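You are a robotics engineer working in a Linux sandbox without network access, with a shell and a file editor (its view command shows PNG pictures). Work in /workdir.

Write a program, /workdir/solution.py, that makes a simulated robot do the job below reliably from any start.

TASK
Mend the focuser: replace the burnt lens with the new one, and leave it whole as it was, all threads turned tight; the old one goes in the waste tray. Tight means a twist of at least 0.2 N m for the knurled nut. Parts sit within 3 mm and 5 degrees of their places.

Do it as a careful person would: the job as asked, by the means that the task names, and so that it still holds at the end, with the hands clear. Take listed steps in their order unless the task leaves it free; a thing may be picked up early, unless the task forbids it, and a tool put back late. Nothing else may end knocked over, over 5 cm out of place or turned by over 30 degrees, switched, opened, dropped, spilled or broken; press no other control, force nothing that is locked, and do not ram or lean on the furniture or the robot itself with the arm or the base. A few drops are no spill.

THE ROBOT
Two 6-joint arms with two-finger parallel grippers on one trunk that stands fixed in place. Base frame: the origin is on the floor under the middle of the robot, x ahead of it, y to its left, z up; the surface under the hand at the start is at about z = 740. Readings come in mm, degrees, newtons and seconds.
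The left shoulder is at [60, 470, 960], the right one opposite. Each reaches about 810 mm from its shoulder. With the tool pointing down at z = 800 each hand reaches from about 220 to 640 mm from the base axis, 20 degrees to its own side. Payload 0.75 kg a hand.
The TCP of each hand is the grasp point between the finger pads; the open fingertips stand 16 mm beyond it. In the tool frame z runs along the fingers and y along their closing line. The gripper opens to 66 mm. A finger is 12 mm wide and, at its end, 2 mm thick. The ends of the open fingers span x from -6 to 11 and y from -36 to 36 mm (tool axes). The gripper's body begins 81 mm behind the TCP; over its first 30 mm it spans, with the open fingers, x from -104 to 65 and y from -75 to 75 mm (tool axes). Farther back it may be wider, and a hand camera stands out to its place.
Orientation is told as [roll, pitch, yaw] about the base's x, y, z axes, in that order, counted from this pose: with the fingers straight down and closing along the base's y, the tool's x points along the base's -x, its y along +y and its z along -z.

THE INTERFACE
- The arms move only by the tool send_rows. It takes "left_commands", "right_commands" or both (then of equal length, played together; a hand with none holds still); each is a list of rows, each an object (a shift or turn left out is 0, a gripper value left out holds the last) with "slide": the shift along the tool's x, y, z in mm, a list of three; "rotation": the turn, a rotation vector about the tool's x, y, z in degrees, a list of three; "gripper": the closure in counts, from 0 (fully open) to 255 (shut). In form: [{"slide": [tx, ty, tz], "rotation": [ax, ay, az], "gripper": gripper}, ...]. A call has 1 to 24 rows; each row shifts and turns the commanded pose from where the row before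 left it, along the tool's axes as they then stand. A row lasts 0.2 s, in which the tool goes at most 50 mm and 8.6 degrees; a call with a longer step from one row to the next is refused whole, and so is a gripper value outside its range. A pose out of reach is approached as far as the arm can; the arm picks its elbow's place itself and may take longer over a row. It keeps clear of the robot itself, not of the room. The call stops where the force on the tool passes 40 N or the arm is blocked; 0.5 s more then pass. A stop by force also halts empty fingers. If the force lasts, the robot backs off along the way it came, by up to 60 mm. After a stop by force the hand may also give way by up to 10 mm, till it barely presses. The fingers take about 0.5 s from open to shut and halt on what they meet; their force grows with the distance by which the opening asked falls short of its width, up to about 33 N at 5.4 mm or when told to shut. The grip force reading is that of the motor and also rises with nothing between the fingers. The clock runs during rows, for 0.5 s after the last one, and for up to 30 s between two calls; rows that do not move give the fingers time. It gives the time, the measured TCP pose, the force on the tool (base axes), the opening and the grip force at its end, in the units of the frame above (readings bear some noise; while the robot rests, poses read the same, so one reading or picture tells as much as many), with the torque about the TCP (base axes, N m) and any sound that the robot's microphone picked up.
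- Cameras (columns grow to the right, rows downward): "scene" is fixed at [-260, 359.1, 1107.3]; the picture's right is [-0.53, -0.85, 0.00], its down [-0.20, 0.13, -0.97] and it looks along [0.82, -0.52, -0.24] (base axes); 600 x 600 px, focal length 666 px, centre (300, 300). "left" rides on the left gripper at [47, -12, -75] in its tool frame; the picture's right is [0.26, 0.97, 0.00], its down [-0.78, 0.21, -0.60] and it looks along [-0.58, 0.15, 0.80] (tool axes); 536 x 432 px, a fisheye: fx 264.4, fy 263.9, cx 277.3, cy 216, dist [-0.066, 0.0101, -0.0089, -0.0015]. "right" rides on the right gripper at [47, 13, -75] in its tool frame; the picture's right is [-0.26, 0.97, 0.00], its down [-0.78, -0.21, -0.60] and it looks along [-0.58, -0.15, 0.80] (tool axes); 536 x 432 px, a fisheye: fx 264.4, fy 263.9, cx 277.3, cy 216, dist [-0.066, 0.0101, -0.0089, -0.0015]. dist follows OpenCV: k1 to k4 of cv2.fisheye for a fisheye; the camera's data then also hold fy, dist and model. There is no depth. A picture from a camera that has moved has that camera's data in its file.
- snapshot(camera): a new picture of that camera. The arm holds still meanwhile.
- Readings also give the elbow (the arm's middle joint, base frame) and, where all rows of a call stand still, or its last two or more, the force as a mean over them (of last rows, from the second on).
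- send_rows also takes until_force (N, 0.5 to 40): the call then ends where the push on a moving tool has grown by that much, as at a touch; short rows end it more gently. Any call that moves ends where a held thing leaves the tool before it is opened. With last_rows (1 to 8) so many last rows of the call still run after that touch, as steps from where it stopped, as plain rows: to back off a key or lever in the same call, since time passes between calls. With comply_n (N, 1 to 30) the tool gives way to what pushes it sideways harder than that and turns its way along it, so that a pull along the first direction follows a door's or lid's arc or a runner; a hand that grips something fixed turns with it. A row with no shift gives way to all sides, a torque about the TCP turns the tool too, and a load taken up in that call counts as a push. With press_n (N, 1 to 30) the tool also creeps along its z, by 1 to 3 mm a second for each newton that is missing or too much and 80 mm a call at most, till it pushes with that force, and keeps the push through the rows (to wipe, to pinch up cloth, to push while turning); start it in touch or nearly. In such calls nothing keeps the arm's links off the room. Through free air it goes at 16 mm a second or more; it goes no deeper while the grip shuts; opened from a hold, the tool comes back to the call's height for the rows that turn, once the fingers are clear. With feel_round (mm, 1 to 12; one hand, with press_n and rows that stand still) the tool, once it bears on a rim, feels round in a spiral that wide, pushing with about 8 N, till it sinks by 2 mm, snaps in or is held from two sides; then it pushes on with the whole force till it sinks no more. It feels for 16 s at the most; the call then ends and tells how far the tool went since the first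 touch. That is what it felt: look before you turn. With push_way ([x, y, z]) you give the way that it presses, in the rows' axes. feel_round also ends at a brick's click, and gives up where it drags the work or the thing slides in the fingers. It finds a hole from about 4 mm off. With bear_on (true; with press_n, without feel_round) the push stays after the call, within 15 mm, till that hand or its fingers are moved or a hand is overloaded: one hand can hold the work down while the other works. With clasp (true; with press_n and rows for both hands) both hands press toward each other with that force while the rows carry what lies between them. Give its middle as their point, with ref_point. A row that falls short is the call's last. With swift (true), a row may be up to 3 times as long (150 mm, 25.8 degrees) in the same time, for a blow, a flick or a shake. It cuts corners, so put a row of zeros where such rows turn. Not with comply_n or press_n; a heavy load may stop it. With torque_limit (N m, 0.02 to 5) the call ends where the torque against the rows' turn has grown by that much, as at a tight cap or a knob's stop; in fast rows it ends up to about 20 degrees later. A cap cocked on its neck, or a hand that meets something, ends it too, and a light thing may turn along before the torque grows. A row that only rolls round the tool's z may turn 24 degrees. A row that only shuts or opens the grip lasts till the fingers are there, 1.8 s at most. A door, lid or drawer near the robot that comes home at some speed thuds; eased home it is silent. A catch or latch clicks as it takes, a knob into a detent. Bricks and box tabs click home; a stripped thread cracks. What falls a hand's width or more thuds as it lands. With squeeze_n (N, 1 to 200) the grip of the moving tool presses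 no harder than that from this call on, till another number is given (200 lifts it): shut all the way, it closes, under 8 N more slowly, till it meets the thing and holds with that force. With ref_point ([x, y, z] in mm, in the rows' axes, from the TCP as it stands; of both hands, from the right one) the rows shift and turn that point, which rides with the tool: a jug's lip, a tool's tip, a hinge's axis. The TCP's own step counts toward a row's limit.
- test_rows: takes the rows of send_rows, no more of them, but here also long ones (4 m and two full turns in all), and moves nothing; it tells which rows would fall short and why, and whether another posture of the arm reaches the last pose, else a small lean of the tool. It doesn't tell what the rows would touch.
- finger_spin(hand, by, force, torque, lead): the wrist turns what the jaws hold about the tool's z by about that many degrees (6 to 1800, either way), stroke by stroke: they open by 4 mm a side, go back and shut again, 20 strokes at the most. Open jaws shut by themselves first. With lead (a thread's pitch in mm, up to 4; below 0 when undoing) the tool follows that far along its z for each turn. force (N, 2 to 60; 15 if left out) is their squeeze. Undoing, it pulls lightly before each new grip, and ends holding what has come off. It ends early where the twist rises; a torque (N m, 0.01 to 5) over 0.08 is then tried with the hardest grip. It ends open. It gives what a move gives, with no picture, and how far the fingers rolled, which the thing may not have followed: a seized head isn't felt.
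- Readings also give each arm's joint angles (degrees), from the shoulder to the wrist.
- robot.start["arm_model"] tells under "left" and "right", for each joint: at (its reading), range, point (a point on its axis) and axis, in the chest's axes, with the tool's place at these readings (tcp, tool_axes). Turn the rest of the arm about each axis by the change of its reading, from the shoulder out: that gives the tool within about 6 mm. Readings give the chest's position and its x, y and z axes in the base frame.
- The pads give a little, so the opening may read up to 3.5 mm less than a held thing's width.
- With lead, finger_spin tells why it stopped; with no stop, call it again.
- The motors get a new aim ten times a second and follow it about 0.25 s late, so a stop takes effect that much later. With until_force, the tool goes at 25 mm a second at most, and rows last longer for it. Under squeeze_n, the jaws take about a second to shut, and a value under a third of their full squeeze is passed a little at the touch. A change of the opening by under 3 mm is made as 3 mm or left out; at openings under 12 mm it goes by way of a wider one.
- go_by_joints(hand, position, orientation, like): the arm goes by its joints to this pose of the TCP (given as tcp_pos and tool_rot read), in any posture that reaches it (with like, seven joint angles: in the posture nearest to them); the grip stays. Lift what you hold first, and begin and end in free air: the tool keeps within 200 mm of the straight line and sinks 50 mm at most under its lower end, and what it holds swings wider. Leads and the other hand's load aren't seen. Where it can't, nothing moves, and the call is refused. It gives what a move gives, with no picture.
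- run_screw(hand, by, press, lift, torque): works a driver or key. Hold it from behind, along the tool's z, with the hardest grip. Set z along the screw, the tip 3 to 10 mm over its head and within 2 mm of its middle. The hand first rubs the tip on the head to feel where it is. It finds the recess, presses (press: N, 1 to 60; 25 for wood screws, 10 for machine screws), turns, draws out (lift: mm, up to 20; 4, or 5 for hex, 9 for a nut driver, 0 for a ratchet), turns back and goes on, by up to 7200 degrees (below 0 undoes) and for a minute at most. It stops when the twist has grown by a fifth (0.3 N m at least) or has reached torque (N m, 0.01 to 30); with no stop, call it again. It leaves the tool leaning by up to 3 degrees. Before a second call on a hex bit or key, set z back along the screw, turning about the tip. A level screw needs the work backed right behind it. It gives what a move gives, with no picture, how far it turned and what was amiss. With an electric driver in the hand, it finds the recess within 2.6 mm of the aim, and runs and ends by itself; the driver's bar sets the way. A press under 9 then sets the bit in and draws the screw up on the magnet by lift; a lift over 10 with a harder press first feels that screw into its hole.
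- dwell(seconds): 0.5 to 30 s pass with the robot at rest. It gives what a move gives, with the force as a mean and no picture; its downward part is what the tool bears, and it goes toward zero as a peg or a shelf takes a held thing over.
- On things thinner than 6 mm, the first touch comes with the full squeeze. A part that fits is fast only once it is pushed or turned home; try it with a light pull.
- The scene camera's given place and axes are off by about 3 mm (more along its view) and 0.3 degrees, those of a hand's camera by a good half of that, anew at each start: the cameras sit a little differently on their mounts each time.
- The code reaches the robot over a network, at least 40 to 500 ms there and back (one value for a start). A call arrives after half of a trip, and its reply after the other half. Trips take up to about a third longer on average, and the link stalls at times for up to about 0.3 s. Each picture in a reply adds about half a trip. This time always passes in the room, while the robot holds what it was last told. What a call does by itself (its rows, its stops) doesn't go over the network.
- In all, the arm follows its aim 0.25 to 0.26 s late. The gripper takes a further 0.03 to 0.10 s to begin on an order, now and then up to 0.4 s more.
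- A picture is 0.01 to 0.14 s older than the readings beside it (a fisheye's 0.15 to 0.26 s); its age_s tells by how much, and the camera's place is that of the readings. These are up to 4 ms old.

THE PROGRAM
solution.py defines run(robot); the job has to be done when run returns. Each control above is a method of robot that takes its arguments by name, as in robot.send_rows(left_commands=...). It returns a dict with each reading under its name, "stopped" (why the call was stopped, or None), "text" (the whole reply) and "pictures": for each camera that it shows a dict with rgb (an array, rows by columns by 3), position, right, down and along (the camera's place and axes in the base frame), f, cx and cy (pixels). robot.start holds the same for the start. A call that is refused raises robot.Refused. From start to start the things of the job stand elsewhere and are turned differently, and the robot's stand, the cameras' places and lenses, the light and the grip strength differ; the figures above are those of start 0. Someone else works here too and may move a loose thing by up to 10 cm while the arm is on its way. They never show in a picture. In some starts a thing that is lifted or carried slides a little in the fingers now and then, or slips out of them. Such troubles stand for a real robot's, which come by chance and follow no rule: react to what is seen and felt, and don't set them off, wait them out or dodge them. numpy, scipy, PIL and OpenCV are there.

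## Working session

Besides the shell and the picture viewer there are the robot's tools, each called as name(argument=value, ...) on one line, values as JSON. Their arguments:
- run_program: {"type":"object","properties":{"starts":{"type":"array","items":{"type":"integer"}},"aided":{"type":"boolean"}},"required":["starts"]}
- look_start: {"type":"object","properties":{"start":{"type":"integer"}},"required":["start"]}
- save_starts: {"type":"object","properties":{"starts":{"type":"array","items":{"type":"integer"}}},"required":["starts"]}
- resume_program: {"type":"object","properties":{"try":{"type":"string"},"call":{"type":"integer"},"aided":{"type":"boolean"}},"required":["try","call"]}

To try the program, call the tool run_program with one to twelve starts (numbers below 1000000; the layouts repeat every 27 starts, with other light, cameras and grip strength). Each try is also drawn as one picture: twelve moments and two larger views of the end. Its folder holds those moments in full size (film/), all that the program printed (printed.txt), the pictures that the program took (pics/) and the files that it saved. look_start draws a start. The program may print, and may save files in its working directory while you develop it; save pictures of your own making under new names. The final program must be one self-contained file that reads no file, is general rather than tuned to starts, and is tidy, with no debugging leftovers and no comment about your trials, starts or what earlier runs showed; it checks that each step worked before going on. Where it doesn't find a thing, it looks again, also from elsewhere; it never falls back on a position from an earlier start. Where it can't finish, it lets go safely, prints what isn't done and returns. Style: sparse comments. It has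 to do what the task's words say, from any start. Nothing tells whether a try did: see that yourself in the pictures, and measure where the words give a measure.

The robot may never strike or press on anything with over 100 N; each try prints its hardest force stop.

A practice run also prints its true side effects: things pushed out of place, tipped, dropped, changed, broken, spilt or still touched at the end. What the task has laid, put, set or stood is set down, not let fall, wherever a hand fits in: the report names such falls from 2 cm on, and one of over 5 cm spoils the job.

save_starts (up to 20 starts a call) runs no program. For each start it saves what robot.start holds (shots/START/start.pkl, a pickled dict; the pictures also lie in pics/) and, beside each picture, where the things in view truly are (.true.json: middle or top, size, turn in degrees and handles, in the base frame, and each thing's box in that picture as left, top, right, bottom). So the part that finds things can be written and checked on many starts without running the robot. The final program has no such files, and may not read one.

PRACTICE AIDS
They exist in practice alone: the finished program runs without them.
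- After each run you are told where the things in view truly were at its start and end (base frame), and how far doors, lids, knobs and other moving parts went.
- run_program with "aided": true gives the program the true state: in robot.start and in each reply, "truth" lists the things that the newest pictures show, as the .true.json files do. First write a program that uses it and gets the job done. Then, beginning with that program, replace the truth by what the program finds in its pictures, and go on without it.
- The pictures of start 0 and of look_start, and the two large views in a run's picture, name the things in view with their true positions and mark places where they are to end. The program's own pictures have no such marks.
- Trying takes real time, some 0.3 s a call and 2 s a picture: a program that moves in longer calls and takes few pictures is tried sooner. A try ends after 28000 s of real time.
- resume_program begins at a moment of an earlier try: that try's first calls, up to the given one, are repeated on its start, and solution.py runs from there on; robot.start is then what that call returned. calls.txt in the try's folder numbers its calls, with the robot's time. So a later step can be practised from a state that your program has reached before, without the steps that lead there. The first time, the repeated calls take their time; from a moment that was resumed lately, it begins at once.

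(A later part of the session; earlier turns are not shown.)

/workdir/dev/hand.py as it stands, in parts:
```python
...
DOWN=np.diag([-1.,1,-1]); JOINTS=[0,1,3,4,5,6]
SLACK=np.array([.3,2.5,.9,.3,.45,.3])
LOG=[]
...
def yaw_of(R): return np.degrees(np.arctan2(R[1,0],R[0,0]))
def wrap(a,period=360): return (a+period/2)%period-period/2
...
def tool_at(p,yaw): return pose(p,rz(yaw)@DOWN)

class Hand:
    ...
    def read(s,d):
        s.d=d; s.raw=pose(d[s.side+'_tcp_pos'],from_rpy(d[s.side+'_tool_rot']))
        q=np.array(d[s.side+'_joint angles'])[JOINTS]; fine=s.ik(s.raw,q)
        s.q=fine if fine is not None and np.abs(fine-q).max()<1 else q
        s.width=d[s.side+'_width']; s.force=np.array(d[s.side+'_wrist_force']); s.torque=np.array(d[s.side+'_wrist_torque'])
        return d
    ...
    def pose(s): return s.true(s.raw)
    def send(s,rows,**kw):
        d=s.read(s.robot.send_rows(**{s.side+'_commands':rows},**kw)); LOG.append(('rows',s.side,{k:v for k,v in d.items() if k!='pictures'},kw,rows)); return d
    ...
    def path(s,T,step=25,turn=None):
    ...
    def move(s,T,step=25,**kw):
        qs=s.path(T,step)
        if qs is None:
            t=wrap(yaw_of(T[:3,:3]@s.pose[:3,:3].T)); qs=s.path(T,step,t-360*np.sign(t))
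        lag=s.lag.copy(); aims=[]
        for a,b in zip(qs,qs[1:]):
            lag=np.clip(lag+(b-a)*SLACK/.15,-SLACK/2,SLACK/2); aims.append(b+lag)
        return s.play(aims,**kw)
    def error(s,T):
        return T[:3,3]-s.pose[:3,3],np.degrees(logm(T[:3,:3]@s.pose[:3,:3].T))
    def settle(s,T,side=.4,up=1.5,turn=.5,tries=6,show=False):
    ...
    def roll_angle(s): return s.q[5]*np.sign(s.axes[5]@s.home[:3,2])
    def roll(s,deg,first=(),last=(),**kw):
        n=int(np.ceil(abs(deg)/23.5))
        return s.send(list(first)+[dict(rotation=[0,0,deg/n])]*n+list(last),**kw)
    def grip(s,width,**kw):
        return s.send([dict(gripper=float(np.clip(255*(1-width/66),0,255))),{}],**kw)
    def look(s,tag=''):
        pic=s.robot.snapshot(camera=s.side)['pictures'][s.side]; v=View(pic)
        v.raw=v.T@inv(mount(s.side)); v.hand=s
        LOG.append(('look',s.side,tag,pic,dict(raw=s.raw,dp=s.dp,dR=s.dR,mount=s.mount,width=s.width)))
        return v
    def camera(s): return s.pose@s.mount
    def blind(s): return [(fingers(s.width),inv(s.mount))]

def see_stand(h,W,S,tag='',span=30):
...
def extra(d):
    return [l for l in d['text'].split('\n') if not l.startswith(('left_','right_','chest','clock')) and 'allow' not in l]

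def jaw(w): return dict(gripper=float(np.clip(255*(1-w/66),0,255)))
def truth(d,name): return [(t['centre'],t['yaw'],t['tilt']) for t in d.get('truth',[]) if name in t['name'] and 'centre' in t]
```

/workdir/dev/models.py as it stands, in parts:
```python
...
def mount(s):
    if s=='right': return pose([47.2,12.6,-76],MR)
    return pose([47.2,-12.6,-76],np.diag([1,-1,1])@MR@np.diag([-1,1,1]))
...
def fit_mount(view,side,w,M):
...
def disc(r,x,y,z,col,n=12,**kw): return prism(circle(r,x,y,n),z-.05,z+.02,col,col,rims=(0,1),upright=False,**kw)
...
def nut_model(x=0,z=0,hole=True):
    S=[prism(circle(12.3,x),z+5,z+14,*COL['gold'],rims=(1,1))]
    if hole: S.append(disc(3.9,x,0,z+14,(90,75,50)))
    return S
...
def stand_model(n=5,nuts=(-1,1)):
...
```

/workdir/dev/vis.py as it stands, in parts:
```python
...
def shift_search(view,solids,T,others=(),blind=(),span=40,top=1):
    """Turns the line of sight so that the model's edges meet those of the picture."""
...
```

View /workdir/tmp/a.png

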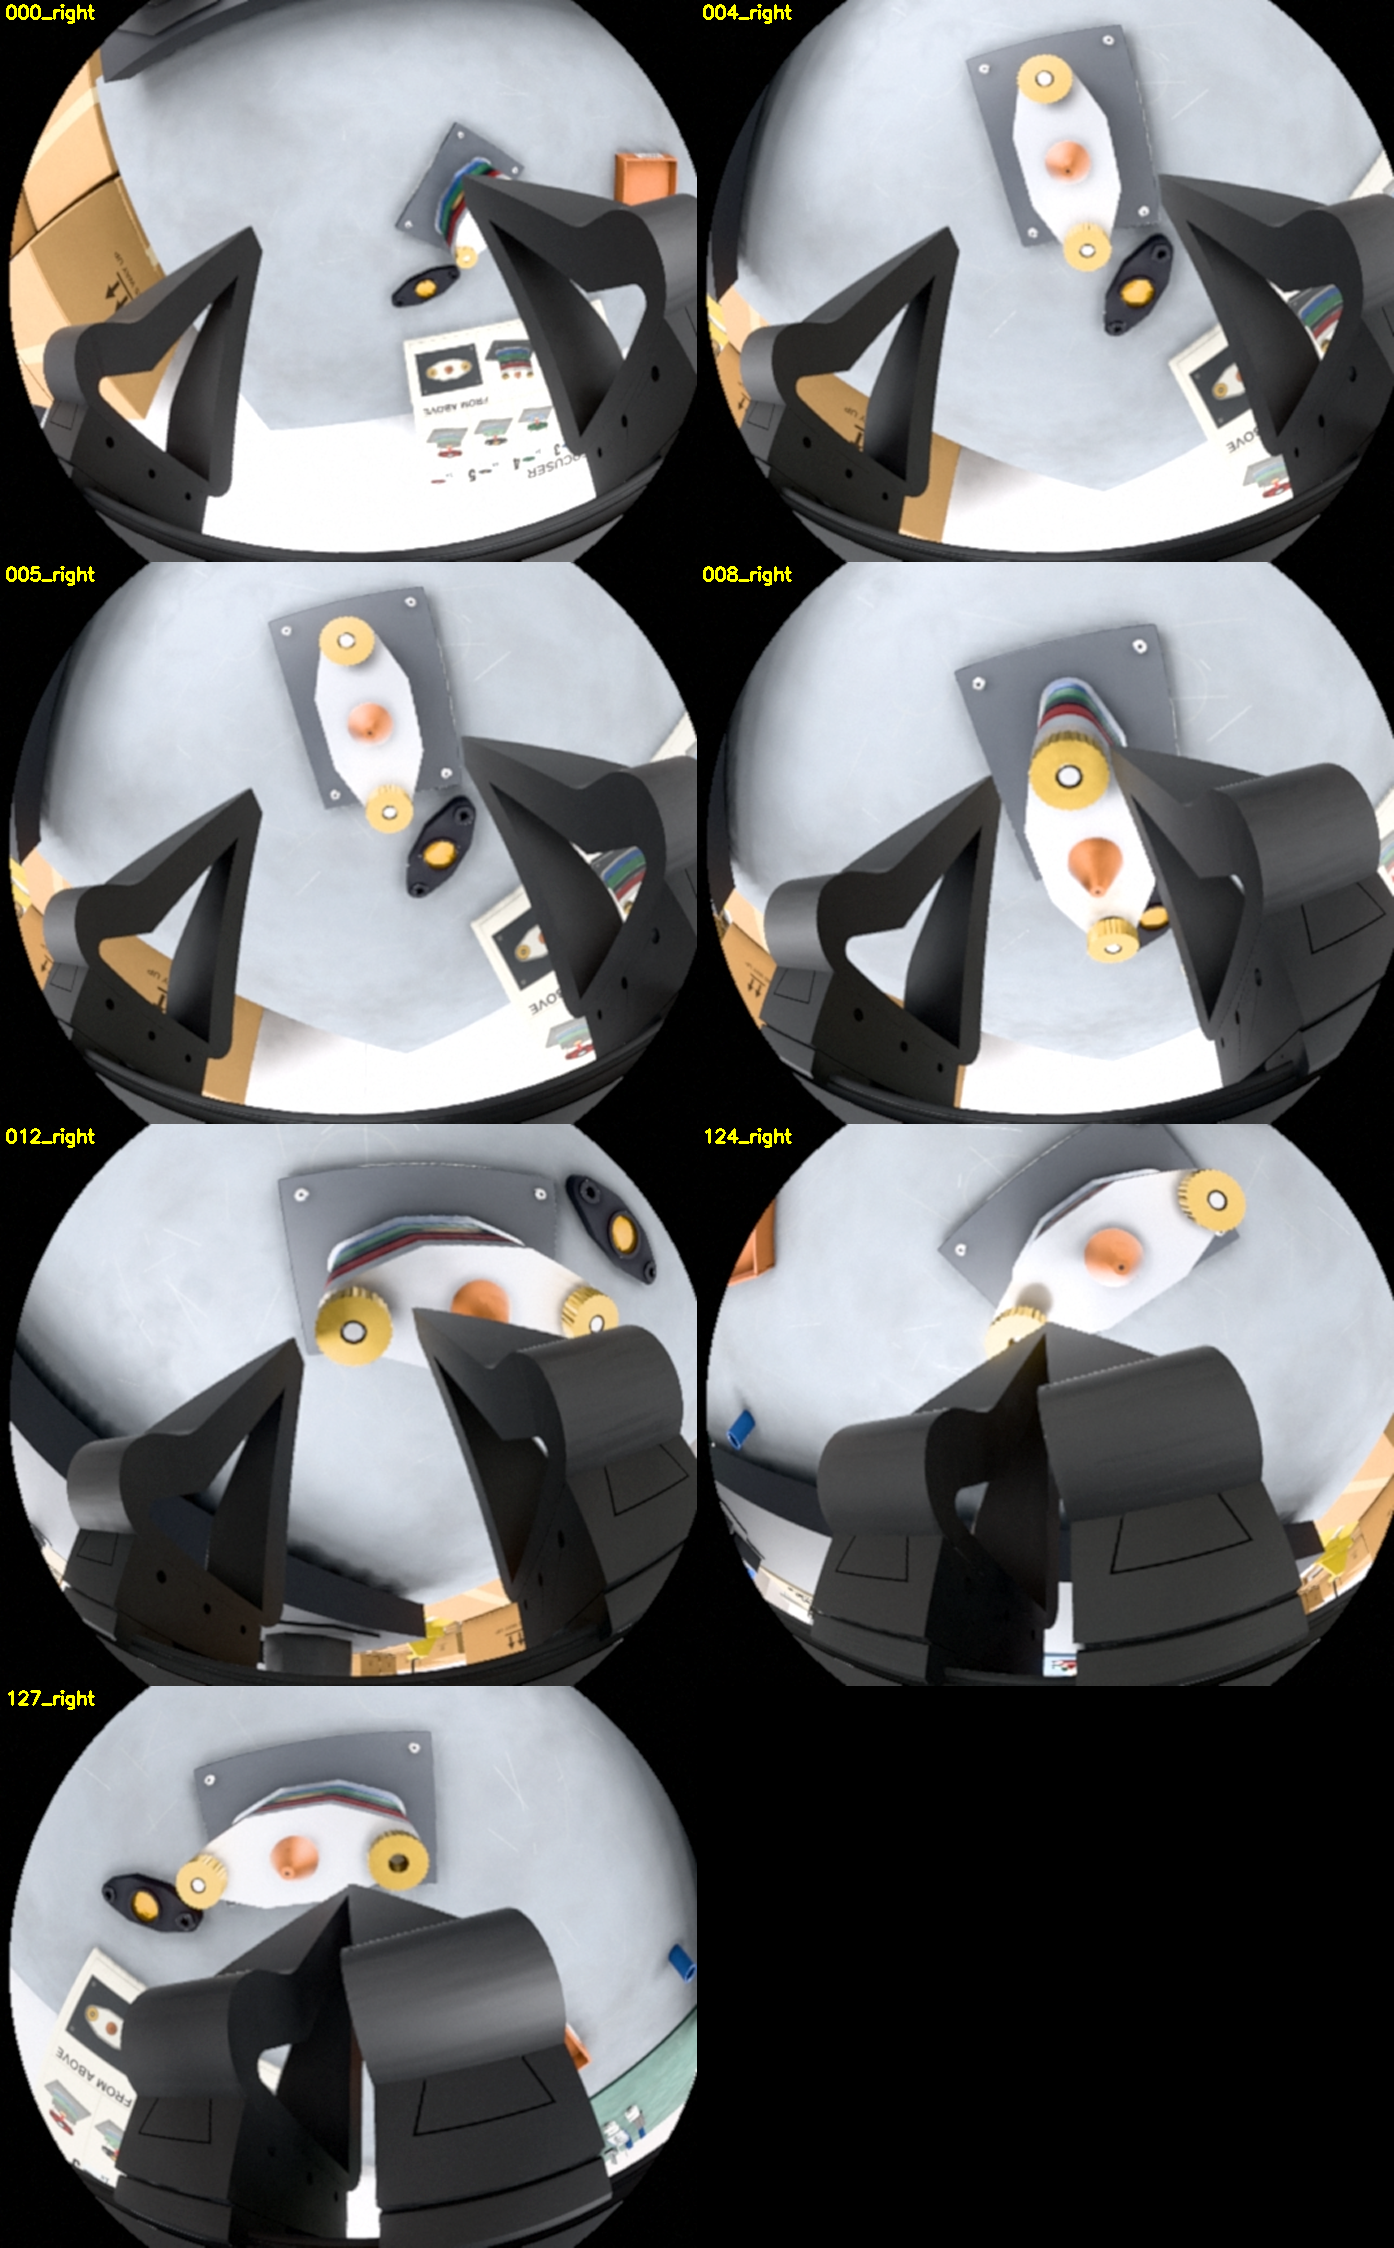

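```bash
cd /workdir; cat >> dev/hand.py <<'E'

def save(name,**kw):
    pickle.dump(kw,open('/workdir/tmp/'+name+'.pkl','wb')); print('SAVED',name,'call',len([l for l in LOG if l[0] in('rows','look','call')]))
def hstate(h): return {k:v for k,v in h.__dict__.items() if k not in('robot','d')}
def load(name,robot):
    s=pickle.load(open('/workdir/tmp/'+name+'.pkl','rb'))
    for k in ('h','l'):
        if k in s:
            h=Hand.__new__(Hand); h.__dict__.update(s[k]); h.robot=robot; h.d=robot.start
            if 'right_tcp_pos' in robot.start: h.read(robot.start)
            s[k]=h
    return s
def see_nut(h,W,x,zs,tag=''):
    v=h.look(tag); T0=inv(h.camera())@W
    rest=stand_model(5,())[:-2]+nut_model(-46*x,100+zs[-x],False)
    N=nut_model(0,0,False)+[disc(3.9,0,0,14,(90,75,50) if zs[x]>2 else (255,255,255),weight=1 if zs[x]>2 else 0)]
    S=rest+nut_model(46*x,100+zs[x],False)
    T=shift_search(v,S,T0,blind=h.blind(),span=12)[0]
    T,sc,e=fit(v,S,T,blind=h.blind(),prior=(T0,[3,3,.5,.01,.01,.05]),reaches=(6,4,3,2.5))
    Tn0=T@pose([46*x,0,100+zs[x]])
    Tn,sn,en=fit(v,N,Tn0,blind=h.blind(),prior=(Tn0,[.3,.3,2,1e-4,1e-4,1e-4]),reaches=(4,3,2.5))
    W=h.camera()@T; Wn=h.camera()@Tn
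    print('  nut',round(sc,2),round(sn,2),W[:3,3],round(yaw_of(W),1),'tilt',np.degrees(W[:2,2]),'nut in stand',(inv(T)@Tn)[:3,3],'in tool',(h.mount@Tn)[:3,3])
    LOG.append(('nutfit',T,Tn,e,en))
    return W,Wn
E
cat > solution.py <<'E'
import sys;sys.path.insert(0,'/workdir/dev')
from hand import *
def run(robot):
  try:
    T={t['name']:t for t in robot.start['truth']}
    c=T['service stand']['centre']; yaw=T['service stand']['yaw']
    W=pose([c[0],c[1],740],rz(yaw))
    h=Hand(robot,'right'); l=Hand(robot,'left')
    l.move(tool_at([300,350,1030],0))
    S=stand_model()
    y=wrap(yaw-20,180)+20
    h.move(tool_at([c[0],c[1],940],y)); 
    h.mount,q=fit_mount(h.look(),'right',66,h.mount); print(q,h.mount[:3,3]); W=see_stand(h,W,S)
    x=-1 if np.linalg.norm(app(W,[-46,0,0])-h.shoulder)<np.linalg.norm(app(W,[46,0,0])-h.shoulder) else 1
    h.grip(36)
    G=tool_at(app(W,[46*x,0,140]),y); h.move(G)
    h.roll(160-h.roll_angle())
    y=yaw_of(h.pose[:3,:3]@DOWN)
    G=tool_at(app(W,[46*x,0,140]),y); h.move(G); W=see_stand(h,W,S)
    h.move(tool_at(app(W,[46*x,0,121]),y))
    total=0; zs={-1:0,1:0}
    for i in range(15):
        zs[x]=min(14,total/360*1.25)
        W,Wn=see_nut(h,W,x,zs)
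        G=tool_at(app(Wn,[0,0,5+16]),y); h.settle(G,side=.35,up=2,turn=.7)
        e0=h.error(G)
        h.send([jaw(0)]); w=h.width; p0=h.pose[:3,3]; a0=h.roll_angle()
        d=h.roll(-320); total+=a0-h.roll_angle()
        print(i,round(total),'err',*e0,'w',w,h.width,'moved',h.pose[:3,3]-p0,'F',h.force,h.torque,extra(d),truth(d,'nut')[x>0],truth(d,'stand'))
        if i in(9,10,11,12,13,14): save('nut%d'%i,h=hstate(h),W=W,x=x,y=y,total=total)
        h.roll(160-h.roll_angle(),first=[jaw(34),{}])
    h.look()
  finally: pickle.dump(LOG,open('log.pkl','wb'))
E
```

```text
(no output)
```

run_program(starts=[7], aided=true)

```text
start 7: the program ran to its end; ended at 212 s after 144 calls; force stops 0; side effects: none; picture: runs/009_start7/film.png
truly, at the start (base frame, mm): service stand middle [484.0, -212.0, 797.0], turned -39.0 degrees; collimator middle [484.0, -212.0, 766.0], turned -39.0 degrees; spacer block middle [484.0, -212.0, 785.0], turned -39.0 degrees; lens middle [623.0, -283.0, 748.0], turned -72.0 degrees; cover glass middle [484.0, -212.0, 820.0], turned -39.0 degrees; nozzle plate middle [484.0, -212.0, 843.0], turned -39.0 degrees; knurled nut middle [448.0, -183.0, 847.0], turned -39.0 degrees; knurled nut middle [520.0, -241.0, 847.0], turned -39.0 degrees; burnt lens middle [484.0, -212.0, 804.0], turned -39.0 degrees; waste tray top [510.0, 180.0, 744.0], turned -90.0 degrees; waste tray middle [510.0, 180.0, 755.0], turned -90.0 degrees; cylinder barrel middle [245.0, 240.0, 765.0], turned -81.0 degrees
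truly, at the end (base frame, mm): service stand middle [484.0, -212.0, 797.0], turned -39.0 degrees; collimator middle [484.0, -212.0, 766.0], turned -39.0 degrees; spacer block middle [484.0, -212.0, 785.0], turned -39.0 degrees; lens middle [623.0, -283.0, 748.0], turned -72.0 degrees; cover glass middle [484.0, -212.0, 820.0], turned -39.0 degrees; nozzle plate middle [484.0, -212.0, 843.0], turned -39.0 degrees; knurled nut middle [448.0, -183.0, 854.0], turned -51.0 degrees; knurled nut middle [520.0, -241.0, 847.0], turned -39.0 degrees; burnt lens middle [484.0, -212.0, 804.0], turned -39.0 degrees; waste tray top [510.0, 180.0, 744.0], turned -90.0 degrees; cylinder barrel middle [245.0, 240.0, 765.0], turned -81.0 degrees; leaflet middle [838.0, -130.0, 873.0], turned -93.0 degrees; waste tray middle [510.0, 180.0, 755.0], turned -90.0 degrees
[] ([448.0, -183.0, 855.0], -7.0, 1) [([484.0, -212.0, 797.0], -39.0, 0)]
  nut 0.7 0.64 [ 483.82 -209.32  738.67] -39.9 tilt [ 0.05 -0.04] nut in stand [-46.04  -0.06 107.36] in tool [-0.28  0.72 23.39]
8 2873 err [-0.04  0.27  0.11] [-0.17  0.04 -0.07] w 23.4 23.4 moved [-0.1  0.4  0. ] F [-3.7 -4.1 -0.2] [ 0.01 -0.04  0.02] [] ([449.0, -183.0, 854.0], -47.0, 0) [([484.0, -212.0, 797.0], -39.0, 0)]
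  nut 0.32 0.43 [ 484.02 -211.05  738.33] -41.8 tilt [-0.14  0.7 ] nut in stand [-45.78  -0.11 109.56] in tool [ 0.23  0.09 19.84]
9 3193 err [-0.02 -0.05  0.06] [-0.12  0.12 -0.06] w 22.8 22.8 moved [ 0.6 -1.   0.5] F [-1.7 -0.1  0.5] [-0.12  0.14  0.04] [] ([449.0, -183.0, 855.0], -87.0, 0) [([484.0, -212.0, 797.0], -39.0, 0)]
SAVED nut9 call 98
  nut 0.71 0.71 [ 482.13 -211.5   738.67] -42.6 tilt [0.17 0.04] nut in stand [-45.6   -0.06 107.26] in tool [-1.45 -1.23 23.27]
10 3512 err [0.09 0.   1.33] [ 0.14 -0.25  0.01] w 23.4 23.4 moved [0.1 0.7 0. ] F [-4.1 -3.6  0.4] [-0.02  0.03  0.  ] [] ([449.0, -183.0, 855.0], -127.0, 0) [([484.0, -212.0, 797.0], -39.0, 0)]
SAVED nut10 call 107
  nut 0.68 0.17 [ 481.26 -212.12  738.81] -44.2 tilt [ 0.19 -0.06] nut in stand [-45.99   0.08 110.91] in tool [-0.32 -0.66 16.11]
11 3832 err [0.5  0.07 0.59] [ 0.23 -0.07 -0.09] w 23.4 23.1 moved [-0.5  0.5  0. ] F [-4.4 -2.5  2.9] [ 0.07 -0.12  0.01] [] ([449.0, -182.0, 854.0], -168.0, 0) [([484.0, -212.0, 797.0], -39.0, 0)]
SAVED nut11 call 117
  nut 0.7 0.2 [ 482.6  -210.88  738.97] -43.0 tilt [ 0.01 -0.09] nut in stand [-45.9   -0.04 113.79] in tool [-0.35 -0.53 16.05]
12 4151 err [ 0.44 -0.4  -0.35] [-0.02  0.07  0.13] w 22.8 22.8 moved [0.1 0.1 0. ] F [-0.5 -1.6  2.9] [-0.1   0.14 -0.02] [] ([448.0, -182.0, 854.0], 153.0, 0) [([484.0, -212.0, 797.0], -39.0, 0)]
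SAVED nut12 call 127
  nut 0.7 0.15 [ 481.85 -210.98  738.95] -43.1 tilt [ 0.2  -0.19] nut in stand [-46.09  -0.   113.33] in tool [-1.56 -0.71 21.07]
13 4471 err [-0.05 -0.13  0.02] [ 0.12 -0.13  0.41] w 23.4 23.4 moved [-0.3 -0.2  0.1] F [-1.9 -2.4  0. ] [ 0.03 -0.09  0.06] [] ([448.0, -183.0, 855.0], 113.0, 0) [([484.0, -212.0, 797.0], -39.0, 0)]
SAVED nut13 call 132
  nut 0.71 0.15 [ 481.9  -211.59  739.14] -43.2 tilt [0.15 0.04] nut in stand [-46.06  -0.04 113.97] in tool [ 1.1   0.95 20.17]
14 4790 err [ 0.18 -0.08 -1.89] [ 0.01 -0.06 -0.08] w 0.0 0.0 moved [-0.2 -0.1 -0.1] F [-3.8 -3.7  3.2] [ 0.12 -0.08 -0.03] [] ([449.0, -183.0, 854.0], -46.0, 0) [([484.0, -212.0, 797.0], -39.0, 0)]
SAVED nut14 call 142
```

```bash
cd /workdir; head -22 runs/009_start7/printed.txt | cut -c1-250; ls runs/009_start7/pics/*right.png | tr '\n' ' '; python3 - <<'E'
import cv2,glob,numpy as np
fs=sorted(glob.glob('runs/009_start7/pics/*right.png'))[4:]
ims=[cv2.resize(cv2.imread(f)[20:300,160:440],None,fx=1.3,fy=1.3) for f in fs]
while len(ims)%4: ims.append(ims[0]*0)
cv2.imwrite('tmp/a.png',np.vstack([np.hstack(ims[i:i+4]) for i in range(0,len(ims),4)]))
E
```

```text
0.9404761904761905 [ 45.1   12.58 -76.82]
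stand  0.88 [ 485.68 -209.4   740.  ] -39.81 dR [2.46 2.98 0.  ] dp [0.   0.   1.79] cam-tcp [1.36 0.07 0.28]
stand  0.83 [ 484.73 -209.16  740.  ] -39.09 dR [ 2.14  3.44 -0.02] dp [ 0.    0.   -0.13] cam-tcp [ 0.34 -1.   -0.42]
  nut 0.7 0.57 [ 483.96 -209.24  739.49] -39.0 tilt [0.18 0.12] nut in stand [-45.7   -0.08  98.91] in tool [ 0.42  0.07 24.43]
0 319 err [0.29 0.13 0.67] [-0.05 -0.15 -0.18] w 23.1 23.1 moved [-0.1  0.3  0.5] F [-3.8 -3.   9.9] [ 0.13 -0.11  0.  ] [] ([448.0, -183.0, 848.0], -84.0, 0) [([484.0, -212.0, 797.0], -39.0, 0)]
  nut 0.74 0.61 [ 482.11 -211.13  739.11] -42.1 tilt [0.36 0.08] nut in stand [-45.85  -0.09 100.36] in tool [ 0.61  1.63 15.92]
1 638 err [ 0.1   0.19 -2.63] [ 0.15 -0.03  0.01] w 23.4 23.4 moved [0.  0.  0.7] F [-6.1 -5.   8.6] [ 0.14 -0.05 -0.06] [] ([449.0, -183.0, 849.0], -124.0, 0) [([484.0, -212.0, 797.0], -39.0, 0)]
  nut 0.74 0.64 [ 482.28 -211.29  738.79] -42.1 tilt [0.15 0.07] nut in stand [-45.86  -0.06 101.69] in tool [-1.64  0.19 21.34]
2 957 err [0.65 0.26 2.06] [ 0.14 -0.48  0.2 ] w 23.4 23.4 moved [-0.2  0.9  0.6] F [ 0.3 -1.9 10.3] [ 0.18 -0.16 -0.02] [] ([448.0, -183.0, 850.0], -166.0, 0) [([484.0, -212.0, 797.0], -39.0, 0)]
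  nut 0.71 0.56 [ 481.9  -211.44  738.51] -43.2 tilt [ 0.15 -0.06] nut in stand [-45.85   0.02 102.72] in tool [ 1.42  1.96 17.19]
3 1276 err [0.1  0.11 0.08] [-0.05  0.09 -0.47] w 22.8 22.8 moved [0.2 0.  0.6] F [1.4 0.3 7.6] [ 0.1   0.12 -0.05] [] ([448.0, -183.0, 851.0], 154.0, 0) [([484.0, -212.0, 797.0], -39.0, 0)]
  nut 0.78 0.69 [ 482.31 -210.71  738.52] -41.9 tilt [ 0.34 -0.11] nut in stand [-45.98  -0.09 104.04] in tool [ 0.32  0.6  18.85]
4 1596 err [-0.3   0.31 -0.75] [-0.48  0.33 -0.24] w 23.4 23.4 moved [0.2 0.1 0.5] F [-4.  -2.1 10.5] [ 0.11  0.11 -0.05] [] ([448.0, -183.0, 852.0], 114.0, 0) [([484.0, -212.0, 797.0], -39.0, 0)]
  nut 0.77 0.64 [ 481.55 -211.37  738.46] -43.1 tilt [ 0.35 -0.09] nut in stand [-46.04  -0.06 105.27] in tool [-0.42 -0.71 18.97]
5 1915 err [ 0.05  0.03 -0.28] [-0.   -0.05 -0.28] w 23.4 23.4 moved [-0.1  0.   0.7] F [-5.9 -5.1  0.9] [ 0.3  -0.14 -0.02] [] ([448.0, -183.0, 854.0], 73.0, 0) [([484.0, -212.0, 797.0], -39.0, 0)]
  nut 0.79 0.68 [ 481.98 -211.71  738.4 ] -43.2 tilt [ 0.25 -0.08] nut in stand [-46.    -0.06 106.32] in tool [ 0.02  1.15 20.76]
6 2235 err [0.14 0.14 0.64] [ 0.27 -0.21 -0.1 ] w 22.8 22.8 moved [0.3 0.3 0.8] F [-5.9 -3.6  5.6] [-0.04  0.04 -0.02] [] ([449.0, -183.0, 854.0], 33.0, 0) [([484.0, -212.0, 797.0], -39.0, 0)]
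  nut 0.79 0.77 [ 482.06 -210.04  738.4 ] -41.4 tilt [ 0.22 -0.07] nut in stand [-45.88  -0.13 107.31] in tool [-2.69 -0.86 20.18]
7 2554 err [-0.11 -0.13 -1.1 ] [-0.09  0.22 -0.36] w 23.4 23.4 moved [-0.1 -0.1  0.3] F [6.3 4.2 0.1] [-0.09  0.09 -0.02] [] ([448.0, -183.0, 855.0], -7.0, 1) [([484.0, -212.0, 797.0], -39.0, 0)]
  nut 0.7 0.64 [ 483.82 -209.32  738.67] -39.9 tilt [ 0.05 -0.04] nut in stand [-46.04  -0.06 107.36] in tool [-0.28  0.72 23.39]
8 2873 err [-0.04  0.27  0.11] [-0.17  0.04 -0.07] w 23.4 23.4 moved [-0.1  0.4  0. ] F [-3.7 -4.1 -0.2] [ 0.01 -0.04  0.02] [] ([449.0, -183.0, 854.0], -47.0, 0) [([484.0, -212.0, 797.0], -39.0, 0)]
  nut 0.32 0.43 [ 484.02 -211.05  738.33] -41.8 tilt [-0.14  0.7 ] nut in stand [-45.78  -0.11 109.56] in tool [ 0.23  0.09 19.84]
runs/009_start7/pics/000_right.png runs/009_start7/pics/004_right.png runs/009_start7/pics/005_right.png runs/009_start7/pics/011_right.png runs/009_start7/pics/013_right.png runs/009_start7/pics/019_right.png runs/009_start7/pics/032_right.png runs/009_start7/pics/044_right.png runs/009_start7/pics/055_right.png runs/009_start7/pics/068_right.png runs/009_start7/pics/079_right.png runs/009_start7/pics/091_right.png runs/009_start7/pics/101_right.png runs/009_start7/pics/111_right.png runs/009_start7/pics/123_right.png runs/009_start7/pics/134_right.png runs/009_start7/pics/145_right.png runs/009_start7/pics/156_right.png runs/009_start7/pics/162_right.png runs/009_start7/pics/174_right.png 
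```

View /workdir/tmp/a.png

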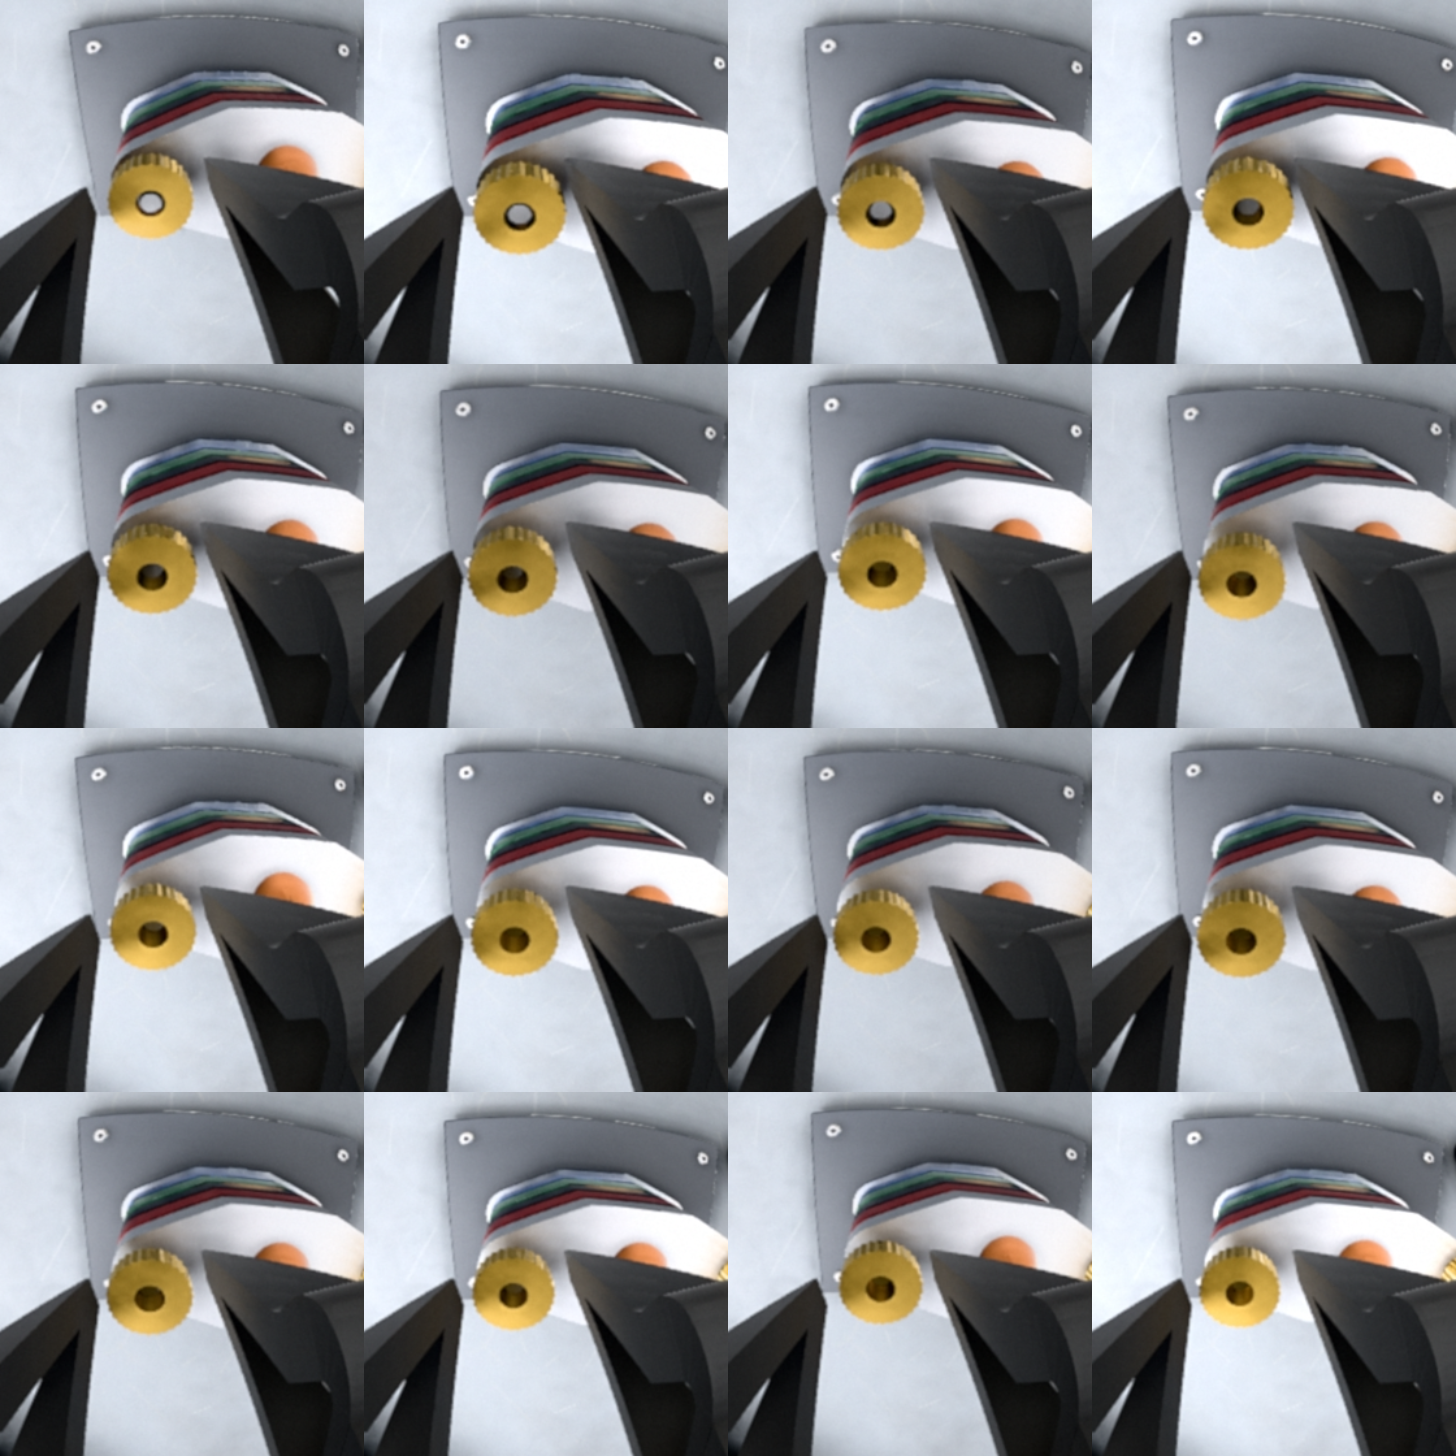

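```bash
cd /workdir; python3 - <<'E'
s=open('dev/hand.py').read()
s=s.replace("""        return s.send(list(first)+[dict(rotation=[0,0,deg/n])]*n+list(last),**kw)""","""        aim=s.q+s.lag; aim[5]+=deg*np.sign(s.axes[5]@s.home[:3,2])
        d=s.send(list(first)+[dict(rotation=[0,0,deg/n])]*n+list(last),**kw)
        s.lag=np.zeros(6) if d['stopped'] else np.clip(aim-s.q,-SLACK/2,SLACK/2)
        return d""")
open('dev/hand.py','w').write(s)
E
cat > solution.py <<'E'
import sys;sys.path.insert(0,'/workdir/dev')
from hand import *
def run(robot):
  try:
    s=load('nut9',robot); h,W,x,y=s['h'],s['W'],s['x'],s['y']
    P0=h.pose
    def rep(t,d): print(t,h.pose[:3,3]-P0[:3,3],'roll',round(h.roll_angle()),'w',h.width,'F',h.force,h.torque,h.lag,extra(d),truth(d,'nut')[x>0],truth(d,'stand'))
    for z in (3,6,10,25):
        rep('up',h.move(pose([0,0,z])@P0,free=z>8)); 
    h.look('held')
    h.move(pose([0,0,25])@P0@pose([-30,0,0])); h.look('held')
    h.move(pose([0,0,25])@P0); h.move(pose([0,0,10])@P0); h.settle(pose([0,0,10])@P0); h.look('held')
    for z in (6,3,0,-3):
        rep('down',h.move(pose([0,0,z])@P0,free=z>5))
    for i in range(9):
        d=h.roll(160-h.roll_angle(),torque_limit=.25); rep('in',d)
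        if d['stopped']: break
        h.roll(-160-h.roll_angle(),first=[jaw(34),{}],last=[{},{}])
        W,Wn=see_nut(h,W,x,{x:7-i*1.1,-x:0})
        G=tool_at(app(Wn,[0,0,5+16]),yaw_of(h.pose[:3,:3]@DOWN)); h.settle(G,side=.4,up=3,turn=.7)
        h.send([jaw(0)])
        save('in%d'%i,h=hstate(h),W=W,x=x)
    for i in range(12):
        d=h.roll(4); rep('more',d)
  finally: pickle.dump(LOG,open('log.pkl','wb'))
E
```

```text
(no output)
```

resume_program(try="009_start7", call=98, aided=true)

```text
start 7: the program ran to its end; ended at 244 s after 77 calls; force stops 0; side effects: lh nut0 is still touched; picture: runs/010_start7/film.png
truly, at the start (base frame, mm): service stand middle [484.0, -212.0, 797.0], turned -39.0 degrees; collimator middle [484.0, -212.0, 766.0], turned -39.0 degrees; spacer block middle [484.0, -212.0, 785.0], turned -39.0 degrees; lens middle [623.0, -283.0, 748.0], turned -72.0 degrees; cover glass middle [484.0, -212.0, 820.0], turned -39.0 degrees; nozzle plate middle [484.0, -212.0, 843.0], turned -39.0 degrees; knurled nut middle [448.0, -183.0, 847.0], turned -39.0 degrees; knurled nut middle [520.0, -241.0, 847.0], turned -39.0 degrees; burnt lens middle [484.0, -212.0, 804.0], turned -39.0 degrees; waste tray top [510.0, 180.0, 744.0], turned -90.0 degrees; waste tray middle [510.0, 180.0, 755.0], turned -90.0 degrees; cylinder barrel middle [245.0, 240.0, 765.0], turned -81.0 degrees
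truly, at the end (base frame, mm): service stand middle [481.0, -213.0, 797.0], turned -37.0 degrees; collimator middle [481.0, -213.0, 766.0], turned -37.0 degrees; spacer block middle [481.0, -213.0, 785.0], turned -37.0 degrees; lens middle [623.0, -283.0, 748.0], turned -72.0 degrees; cover glass middle [481.0, -213.0, 820.0], turned -37.0 degrees; nozzle plate middle [481.0, -213.0, 843.0], turned -37.0 degrees; knurled nut middle [445.0, -185.0, 847.0], turned -120.0 degrees; knurled nut middle [518.0, -241.0, 847.0], turned -37.0 degrees; burnt lens middle [481.0, -213.0, 804.0], turned -37.0 degrees; waste tray top [510.0, 180.0, 744.0], turned -90.0 degrees; cylinder barrel middle [245.0, 240.0, 765.0], turned -81.0 degrees; waste tray middle [510.0, 180.0, 755.0], turned -90.0 degrees; leaflet middle [838.0, -130.0, 873.0], turned -93.0 degrees
-38.0, 0)]
more [-2.6  1.1 -7.7] roll 157 w 23.1 F [ 4.9  3.1 -0.3] [0.01 0.13 0.35] [-0.07  0.02 -0.02  0.03  0.17 -0.15] [] ([447.0, -184.0, 847.0], -120.0, 0) [([483.0, -212.0, 797.0], -38.0, 0)]
more [-2.1  1.3 -7.6] roll 161 w 23.1 F [ 4.1  4.3 -0.6] [0.03 0.05 0.26] [-0.04 -0.02  0.06 -0.02  0.21 -0.15] [] ([446.0, -184.0, 847.0], -120.0, 0) [([483.0, -212.0, 797.0], -38.0, 0)]
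more [-1.7  1.5 -7.5] roll 165 w 22.4 F [ 5.1  3.8 -0.4] [0.02 0.01 0.3 ] [-0.02 -0.02  0.09 -0.04  0.23 -0.14] [] ([446.0, -184.0, 847.0], -120.0, 0) [([482.0, -213.0, 797.0], -38.0, 0)]
more [-1.5  1.8 -7.2] roll 169 w 22.4 F [ 6.2  3.3 -0.4] [0.06 0.16 0.38] [-0.04 -0.02  0.14 -0.02  0.23  0.15] [] ([446.0, -185.0, 847.0], -120.0, 0) [([482.0, -213.0, 797.0], -38.0, 0)]
more [-1.   2.1 -7.1] roll 173 w 22.4 F [ 7.6  6.  -0.1] [0.09 0.16 0.38] [ 0.    0.02  0.1  -0.1   0.23  0.15] [] ([446.0, -185.0, 847.0], -120.0, 0) [([482.0, -213.0, 797.0], -38.0, 0)]
more [-0.6  2.  -7. ] roll 174 w 22.4 F [7.4 4.5 0. ] [ 0.17 -0.01  0.31] [ 0.03 -0.02  0.18 -0.06  0.18  0.15] [] ([446.0, -185.0, 847.0], -121.0, 0) [([482.0, -213.0, 797.0], -38.0, 0)]
more [-1.   2.  -7.3] roll 175 w 22.1 F [ 2.8  3.1 -0.1] [ 0.11 -0.3   0.18] [ 0.15 -0.06  0.22 -0.15  0.08  0.15] ['right hand out of reach, approached as far as the arm can: row 1 (row 1: joint 6 at its end (1 is at the shoulder); short by 1.0 mm and 4.0 degrees)'] ([445.0, -185.0, 847.0], -120.0, 0) [([481.0, -213.0, 797.0], -37.0, 0)]
more [-1.   2.  -7.3] roll 175 w 22.1 F [ 3.4  3.7 -0.7] [ 0.1  -0.33  0.16] [ 0.15 -0.07  0.24 -0.15  0.06  0.15] ['right hand out of reach, approached as far as the arm can: row 1 (row 1: joint 6 at its end (1 is at the shoulder); short by 1.0 mm and 4.0 degrees)'] ([445.0, -185.0, 847.0], -120.0, 0) [([481.0, -213.0, 797.0], -37.0, 0)]
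more [-1.   2.  -7.3] roll 175 w 22.1 F [ 3.5  4.5 -0.2] [ 0.11 -0.25  0.2 ] [ 0.15 -0.07  0.24 -0.15  0.05  0.15] ['right hand out of reach, approached as far as the arm can: row 1 (row 1: joint 6 at its end (1 is at the shoulder); short by 1.0 mm and 4.0 degrees)'] ([445.0, -185.0, 847.0], -120.0, 0) [([481.0, -213.0, 797.0], -37.0, 0)]
more [-0.9  1.8 -7.3] roll 175 w 22.1 F [1.6 3.4 0. ] [-0.01 -0.41  0.18] [ 0.15 -0.05  0.23 -0.15  0.07  0.15] ['right hand out of reach, approached as far as the arm can: row 1 (row 1: joint 6 at its end (1 is at the shoulder); short by 1.0 mm and 4.0 degrees)'] ([445.0, -185.0, 847.0], -120.0, 0) [([481.0, -213.0, 797.0], -37.0, 0)]
```

```bash
cd /workdir; head -48 runs/010_start7/printed.txt | cut -c1-330; python3 - <<'E'
import cv2,glob,numpy as np
fs=sorted(glob.glob('runs/010_start7/pics/*right.png'));print(fs)
ims=[cv2.resize(cv2.imread(f)[20:260,160:440],None,fx=2,fy=2,interpolation=cv2.INTER_CUBIC) for f in fs[:4]]
cv2.imwrite('tmp/a.png',np.vstack([np.hstack(ims[i:i+2]) for i in range(0,len(ims),2)]))
E
```

```text
up [0.3 0.5 6. ] roll -161 w 22.8 F [ 1.2  1.7 -3.3] [ 0.03 -0.02  0.02] [-0.11 -0.77 -0.67 -0.07  0.52  0.52] [] ([449.0, -183.0, 860.0], -87.0, 1) [([484.0, -212.0, 797.0], -39.0, 0)]
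up [ 0.7 -0.8  6.8] roll -161 w 22.8 F [-4.6 -2.5 -0.5] [ 0.08 -0.05  0.  ] [ 0.01  1.4  -0.55 -0.02  0.34  0.84] [] ([450.0, -184.0, 861.0], -87.0, 0) [([484.0, -212.0, 797.0], -39.0, 0)]
up [ 0.5  0.  10.9] roll -161 w 22.8 F [ 2.4  1.  -3.6] [ 0.11 -0.1   0.01] [ 0.15 -0.69 -0.45 -0.07  0.23  0.15] [] ([450.0, -183.0, 865.0], -87.0, 1) [([484.0, -212.0, 797.0], -39.0, 0)]
up [-1.  -0.3 28.4] roll -160 w 22.8 F [-0.1 -0.3 -3.6] [ 0.1  -0.15  0.04] [ 0.11 -0.63 -0.45  0.15  0.23  0.15] [] ([448.0, -183.0, 883.0], -87.0, 0) [([484.0, -212.0, 797.0], -39.0, 0)]
down [-0.7 -0.9  4.3] roll -160 w 22.8 F [2.4 2.6 3.7] [-0.12  0.11  0.01] [-0.05  1.25 -0.19 -0.    0.23 -0.13] [] ([448.0, -184.0, 859.0], -87.0, 0) [([484.0, -212.0, 797.0], -39.0, 0)]
down [-0.8 -0.5  1.3] roll -160 w 22.8 F [-4.2 -3.4 -0.3] [ 0.11 -0.11  0.  ] [ 0.22  1.27 -0.83 -0.38  0.55  0.05] [] ([448.0, -183.0, 856.0], -87.0, 1) [([484.0, -212.0, 797.0], -39.0, 0)]
down [-0.8  0.  -0.2] roll -160 w 22.8 F [-3.7 -2.   2.3] [0.03 0.13 0.02] [ 0.2   1.27 -0.52 -0.43  0.12  0.32] [] ([448.0, -183.0, 854.0], -87.0, 0) [([484.0, -212.0, 797.0], -39.0, 0)]
down [-0.6  0.  -0.4] roll -160 w 22.8 F [ 3.   0.4 14.9] [-0.03  0.16 -0.03] [ 0.13  1.62  0.24 -0.22 -0.37  0.07] [] ([448.0, -183.0, 854.0], -87.0, 0) [([484.0, -212.0, 797.0], -39.0, 0)]
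in [-1.1  0.4 -1.6] roll 159 w 22.8 F [-0.3 -1.5  4.9] [-0.03  0.35  0.01] [ 0.08  1.25  0.15 -0.15 -0.23  0.15] [] ([448.0, -183.0, 853.0], -46.0, 0) [([484.0, -212.0, 797.0], -39.0, 0)]
  nut 0.38 0.85 [ 485.05 -211.88  738.09] -39.5 tilt [-0.06  1.1 ] nut in stand [-46.23  -0.33 108.73] in tool [ 1.44  0.51 14.85]
SAVED in0 call 26
in [-3.1 -0.8 -4.4] roll 159 w 23.4 F [ 5.2  3.  -6.2] [-0.03  0.16  0.06] [-0.14 -1.22 -0.16  0.15 -0.07  0.15] [] ([447.0, -184.0, 852.0], -5.0, 0) [([483.0, -212.0, 797.0], -38.0, 0)]
  nut 0.72 0.78 [ 481.88 -209.85  738.36] -38.3 tilt [0.6  0.09] nut in stand [-46.02   0.03 105.84] in tool [-0.99 -1.13 21.35]
SAVED in1 call 34
in [-3.1 -1.1 -3.1] roll 159 w 23.4 F [ 4.1  3.3 -4. ] [-0.13  0.22  0.03] [-0.12 -1.23  0.11 -0.15 -0.08  0.15] [] ([447.0, -184.0, 851.0], 38.0, 0) [([483.0, -212.0, 797.0], -38.0, 0)]
  nut 0.72 0.79 [ 481.68 -209.36  738.49] -38.2 tilt [ 0.75 -0.15] nut in stand [-46.04   0.05 104.68] in tool [-0.99 -1.24 23.06]
SAVED in2 call 42
in [-3.5 -0.9 -3.2] roll 160 w 22.8 F [8.1 5.6 0.6] [-0.15  0.11 -0.01] [-0.06 -0.89  0.11  0.15  0.13  0.15] [] ([447.0, -184.0, 850.0], 78.0, 0) [([483.0, -212.0, 797.0], -38.0, 0)]
  nut 0.67 0.6 [ 481.77 -209.77  738.6 ] -38.2 tilt [ 0.73 -0.04] nut in stand [-46.03  -0.02 103.52] in tool [ 1.22 -0.33 23.49]
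SAVED in3 call 47
in [-3.2 -0.9 -3.9] roll 159 w 23.4 F [-2.3 -1.4  3.4] [-0.15  0.08  0.  ] [-0.15  0.94 -0.38  0.13 -0.23  0.15] [] ([447.0, -184.0, 849.0], 119.0, 0) [([483.0, -212.0, 797.0], -38.0, 0)]
  nut 0.69 0.72 [ 481.64 -209.61  738.47] -38.3 tilt [ 0.76 -0.08] nut in stand [-46.03   0.06 102.44] in tool [-2.12 -0.9  23.14]
SAVED in4 call 57
in [-3.2 -1.3 -8.8] roll 159 w 22.8 F [-1.1 -1.5  0.5] [-0.02  0.23  0.03] [-0.07  0.67 -0.18  0.06 -0.11  0.15] [] ([447.0, -184.0, 848.0], 165.0, 0) [([483.0, -212.0, 797.0], -38.0, 0)]
  nut 0.67 0.73 [ 481.79 -209.66  738.49] -38.3 tilt [ 0.74 -0.05] nut in stand [-46.05  -0.07 101.25] in tool [-0.24  0.91 19.75]
SAVED in5 call 64
in [-2.9  0.6 -7.8] roll 148 w 23.1 F [1.4 1.  1.2] [ 0.05  0.01 -0.22] [0. 0. 0. 0. 0. 0.] ['stopped in row 14 (right hand): the torque grew by the amount asked; the commanded pose is now the measured one'] ([447.0, -184.0, 847.0], -120.0, 0) [([483.0, -212.0, 797.0], -38.0, 0)]
more [-3.   0.6 -7.8] roll 149 w 22.8 F [ 0.8  0.2 -0.1] [ 0.12 -0.12  0.38] [-0.11 -0.   -0.    0.15 -0.03  0.15] [] ([447.0, -184.0, 847.0], -120.0, 0) [([483.0, -212.0, 797.0], -38.0, 0)]
more [-2.9  0.7 -7.7] roll 153 w 23.1 F [4.6 4.  0.3] [-0.12  0.14  0.41] [-0.07 -0.01  0.03  0.06 -0.04  0.15] [] ([447.0, -184.0, 847.0], -120.0, 0) [([483.0, -212.0, 797.0], -38.0, 0)]
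more [-2.6  1.1 -7.7] roll 157 w 23.1 F [ 4.9  3.1 -0.3] [0.01 0.13 0.35] [-0.07  0.02 -0.02  0.03  0.17 -0.15] [] ([447.0, -184.0, 847.0], -120.0, 0) [([483.0, -212.0, 797.0], -38.0, 0)]
more [-2.1  1.3 -7.6] roll 161 w 23.1 F [ 4.1  4.3 -0.6] [0.03 0.05 0.26] [-0.04 -0.02  0.06 -0.02  0.21 -0.15] [] ([446.0, -184.0, 847.0], -120.0, 0) [([483.0, -212.0, 797.0], -38.0, 0)]
more [-1.7  1.5 -7.5] roll 165 w 22.4 F [ 5.1  3.8 -0.4] [0.02 0.01 0.3 ] [-0.02 -0.02  0.09 -0.04  0.23 -0.14] [] ([446.0, -184.0, 847.0], -120.0, 0) [([482.0, -213.0, 797.0], -38.0, 0)]
more [-1.5  1.8 -7.2] roll 169 w 22.4 F [ 6.2  3.3 -0.4] [0.06 0.16 0.38] [-0.04 -0.02  0.14 -0.02  0.23  0.15] [] ([446.0, -185.0, 847.0], -120.0, 0) [([482.0, -213.0, 797.0], -38.0, 0)]
more [-1.   2.1 -7.1] roll 173 w 22.4 F [ 7.6  6.  -0.1] [0.09 0.16 0.38] [ 0.    0.02  0.1  -0.1   0.23  0.15] [] ([446.0, -185.0, 847.0], -120.0, 0) [([482.0, -213.0, 797.0], -38.0, 0)]
more [-0.6  2.  -7. ] roll 174 w 22.4 F [7.4 4.5 0. ] [ 0.17 -0.01  0.31] [ 0.03 -0.02  0.18 -0.06  0.18  0.15] [] ([446.0, -185.0, 847.0], -121.0, 0) [([482.0, -213.0, 797.0], -38.0, 0)]
more [-1.   2.  -7.3] roll 175 w 22.1 F [ 2.8  3.1 -0.1] [ 0.11 -0.3   0.18] [ 0.15 -0.06  0.22 -0.15  0.08  0.15] ['right hand out of reach, approached as far as the arm can: row 1 (row 1: joint 6 at its end (1 is at the shoulder); short by 1.0 mm and 4.0 degrees)'] ([445.0, -185.0, 847.0], -120.0, 0) [([481.0, -213.0, 797.0], 
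more [-1.   2.  -7.3] roll 175 w 22.1 F [ 3.4  3.7 -0.7] [ 0.1  -0.33  0.16] [ 0.15 -0.07  0.24 -0.15  0.06  0.15] ['right hand out of reach, approached as far as the arm can: row 1 (row 1: joint 6 at its end (1 is at the shoulder); short by 1.0 mm and 4.0 degrees)'] ([445.0, -185.0, 847.0], -120.0, 0) [([481.0, -213.0, 797.0], 
more [-1.   2.  -7.3] roll 175 w 22.1 F [ 3.5  4.5 -0.2] [ 0.11 -0.25  0.2 ] [ 0.15 -0.07  0.24 -0.15  0.05  0.15] ['right hand out of reach, approached as far as the arm can: row 1 (row 1: joint 6 at its end (1 is at the shoulder); short by 1.0 mm and 4.0 degrees)'] ([445.0, -185.0, 847.0], -120.0, 0) [([481.0, -213.0, 797.0], 
more [-0.9  1.8 -7.3] roll 175 w 22.1 F [1.6 3.4 0. ] [-0.01 -0.41  0.18] [ 0.15 -0.05  0.23 -0.15  0.07  0.15] ['right hand out of reach, approached as far as the arm can: row 1 (row 1: joint 6 at its end (1 is at the shoulder); short by 1.0 mm and 4.0 degrees)'] ([445.0, -185.0, 847.0], -120.0, 0) [([481.0, -213.0, 797.0], -37
['runs/010_start7/pics/127_right.png', 'runs/010_start7/pics/129_right.png', 'runs/010_start7/pics/139_right.png', 'runs/010_start7/pics/148_right.png', 'runs/010_start7/pics/155_right.png', 'runs/010_start7/pics/164_right.png', 'runs/010_start7/pics/173_right.png', 'runs/010_start7/pics/178_right.png', 'runs/010_start7/pics/190_right.png']
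```

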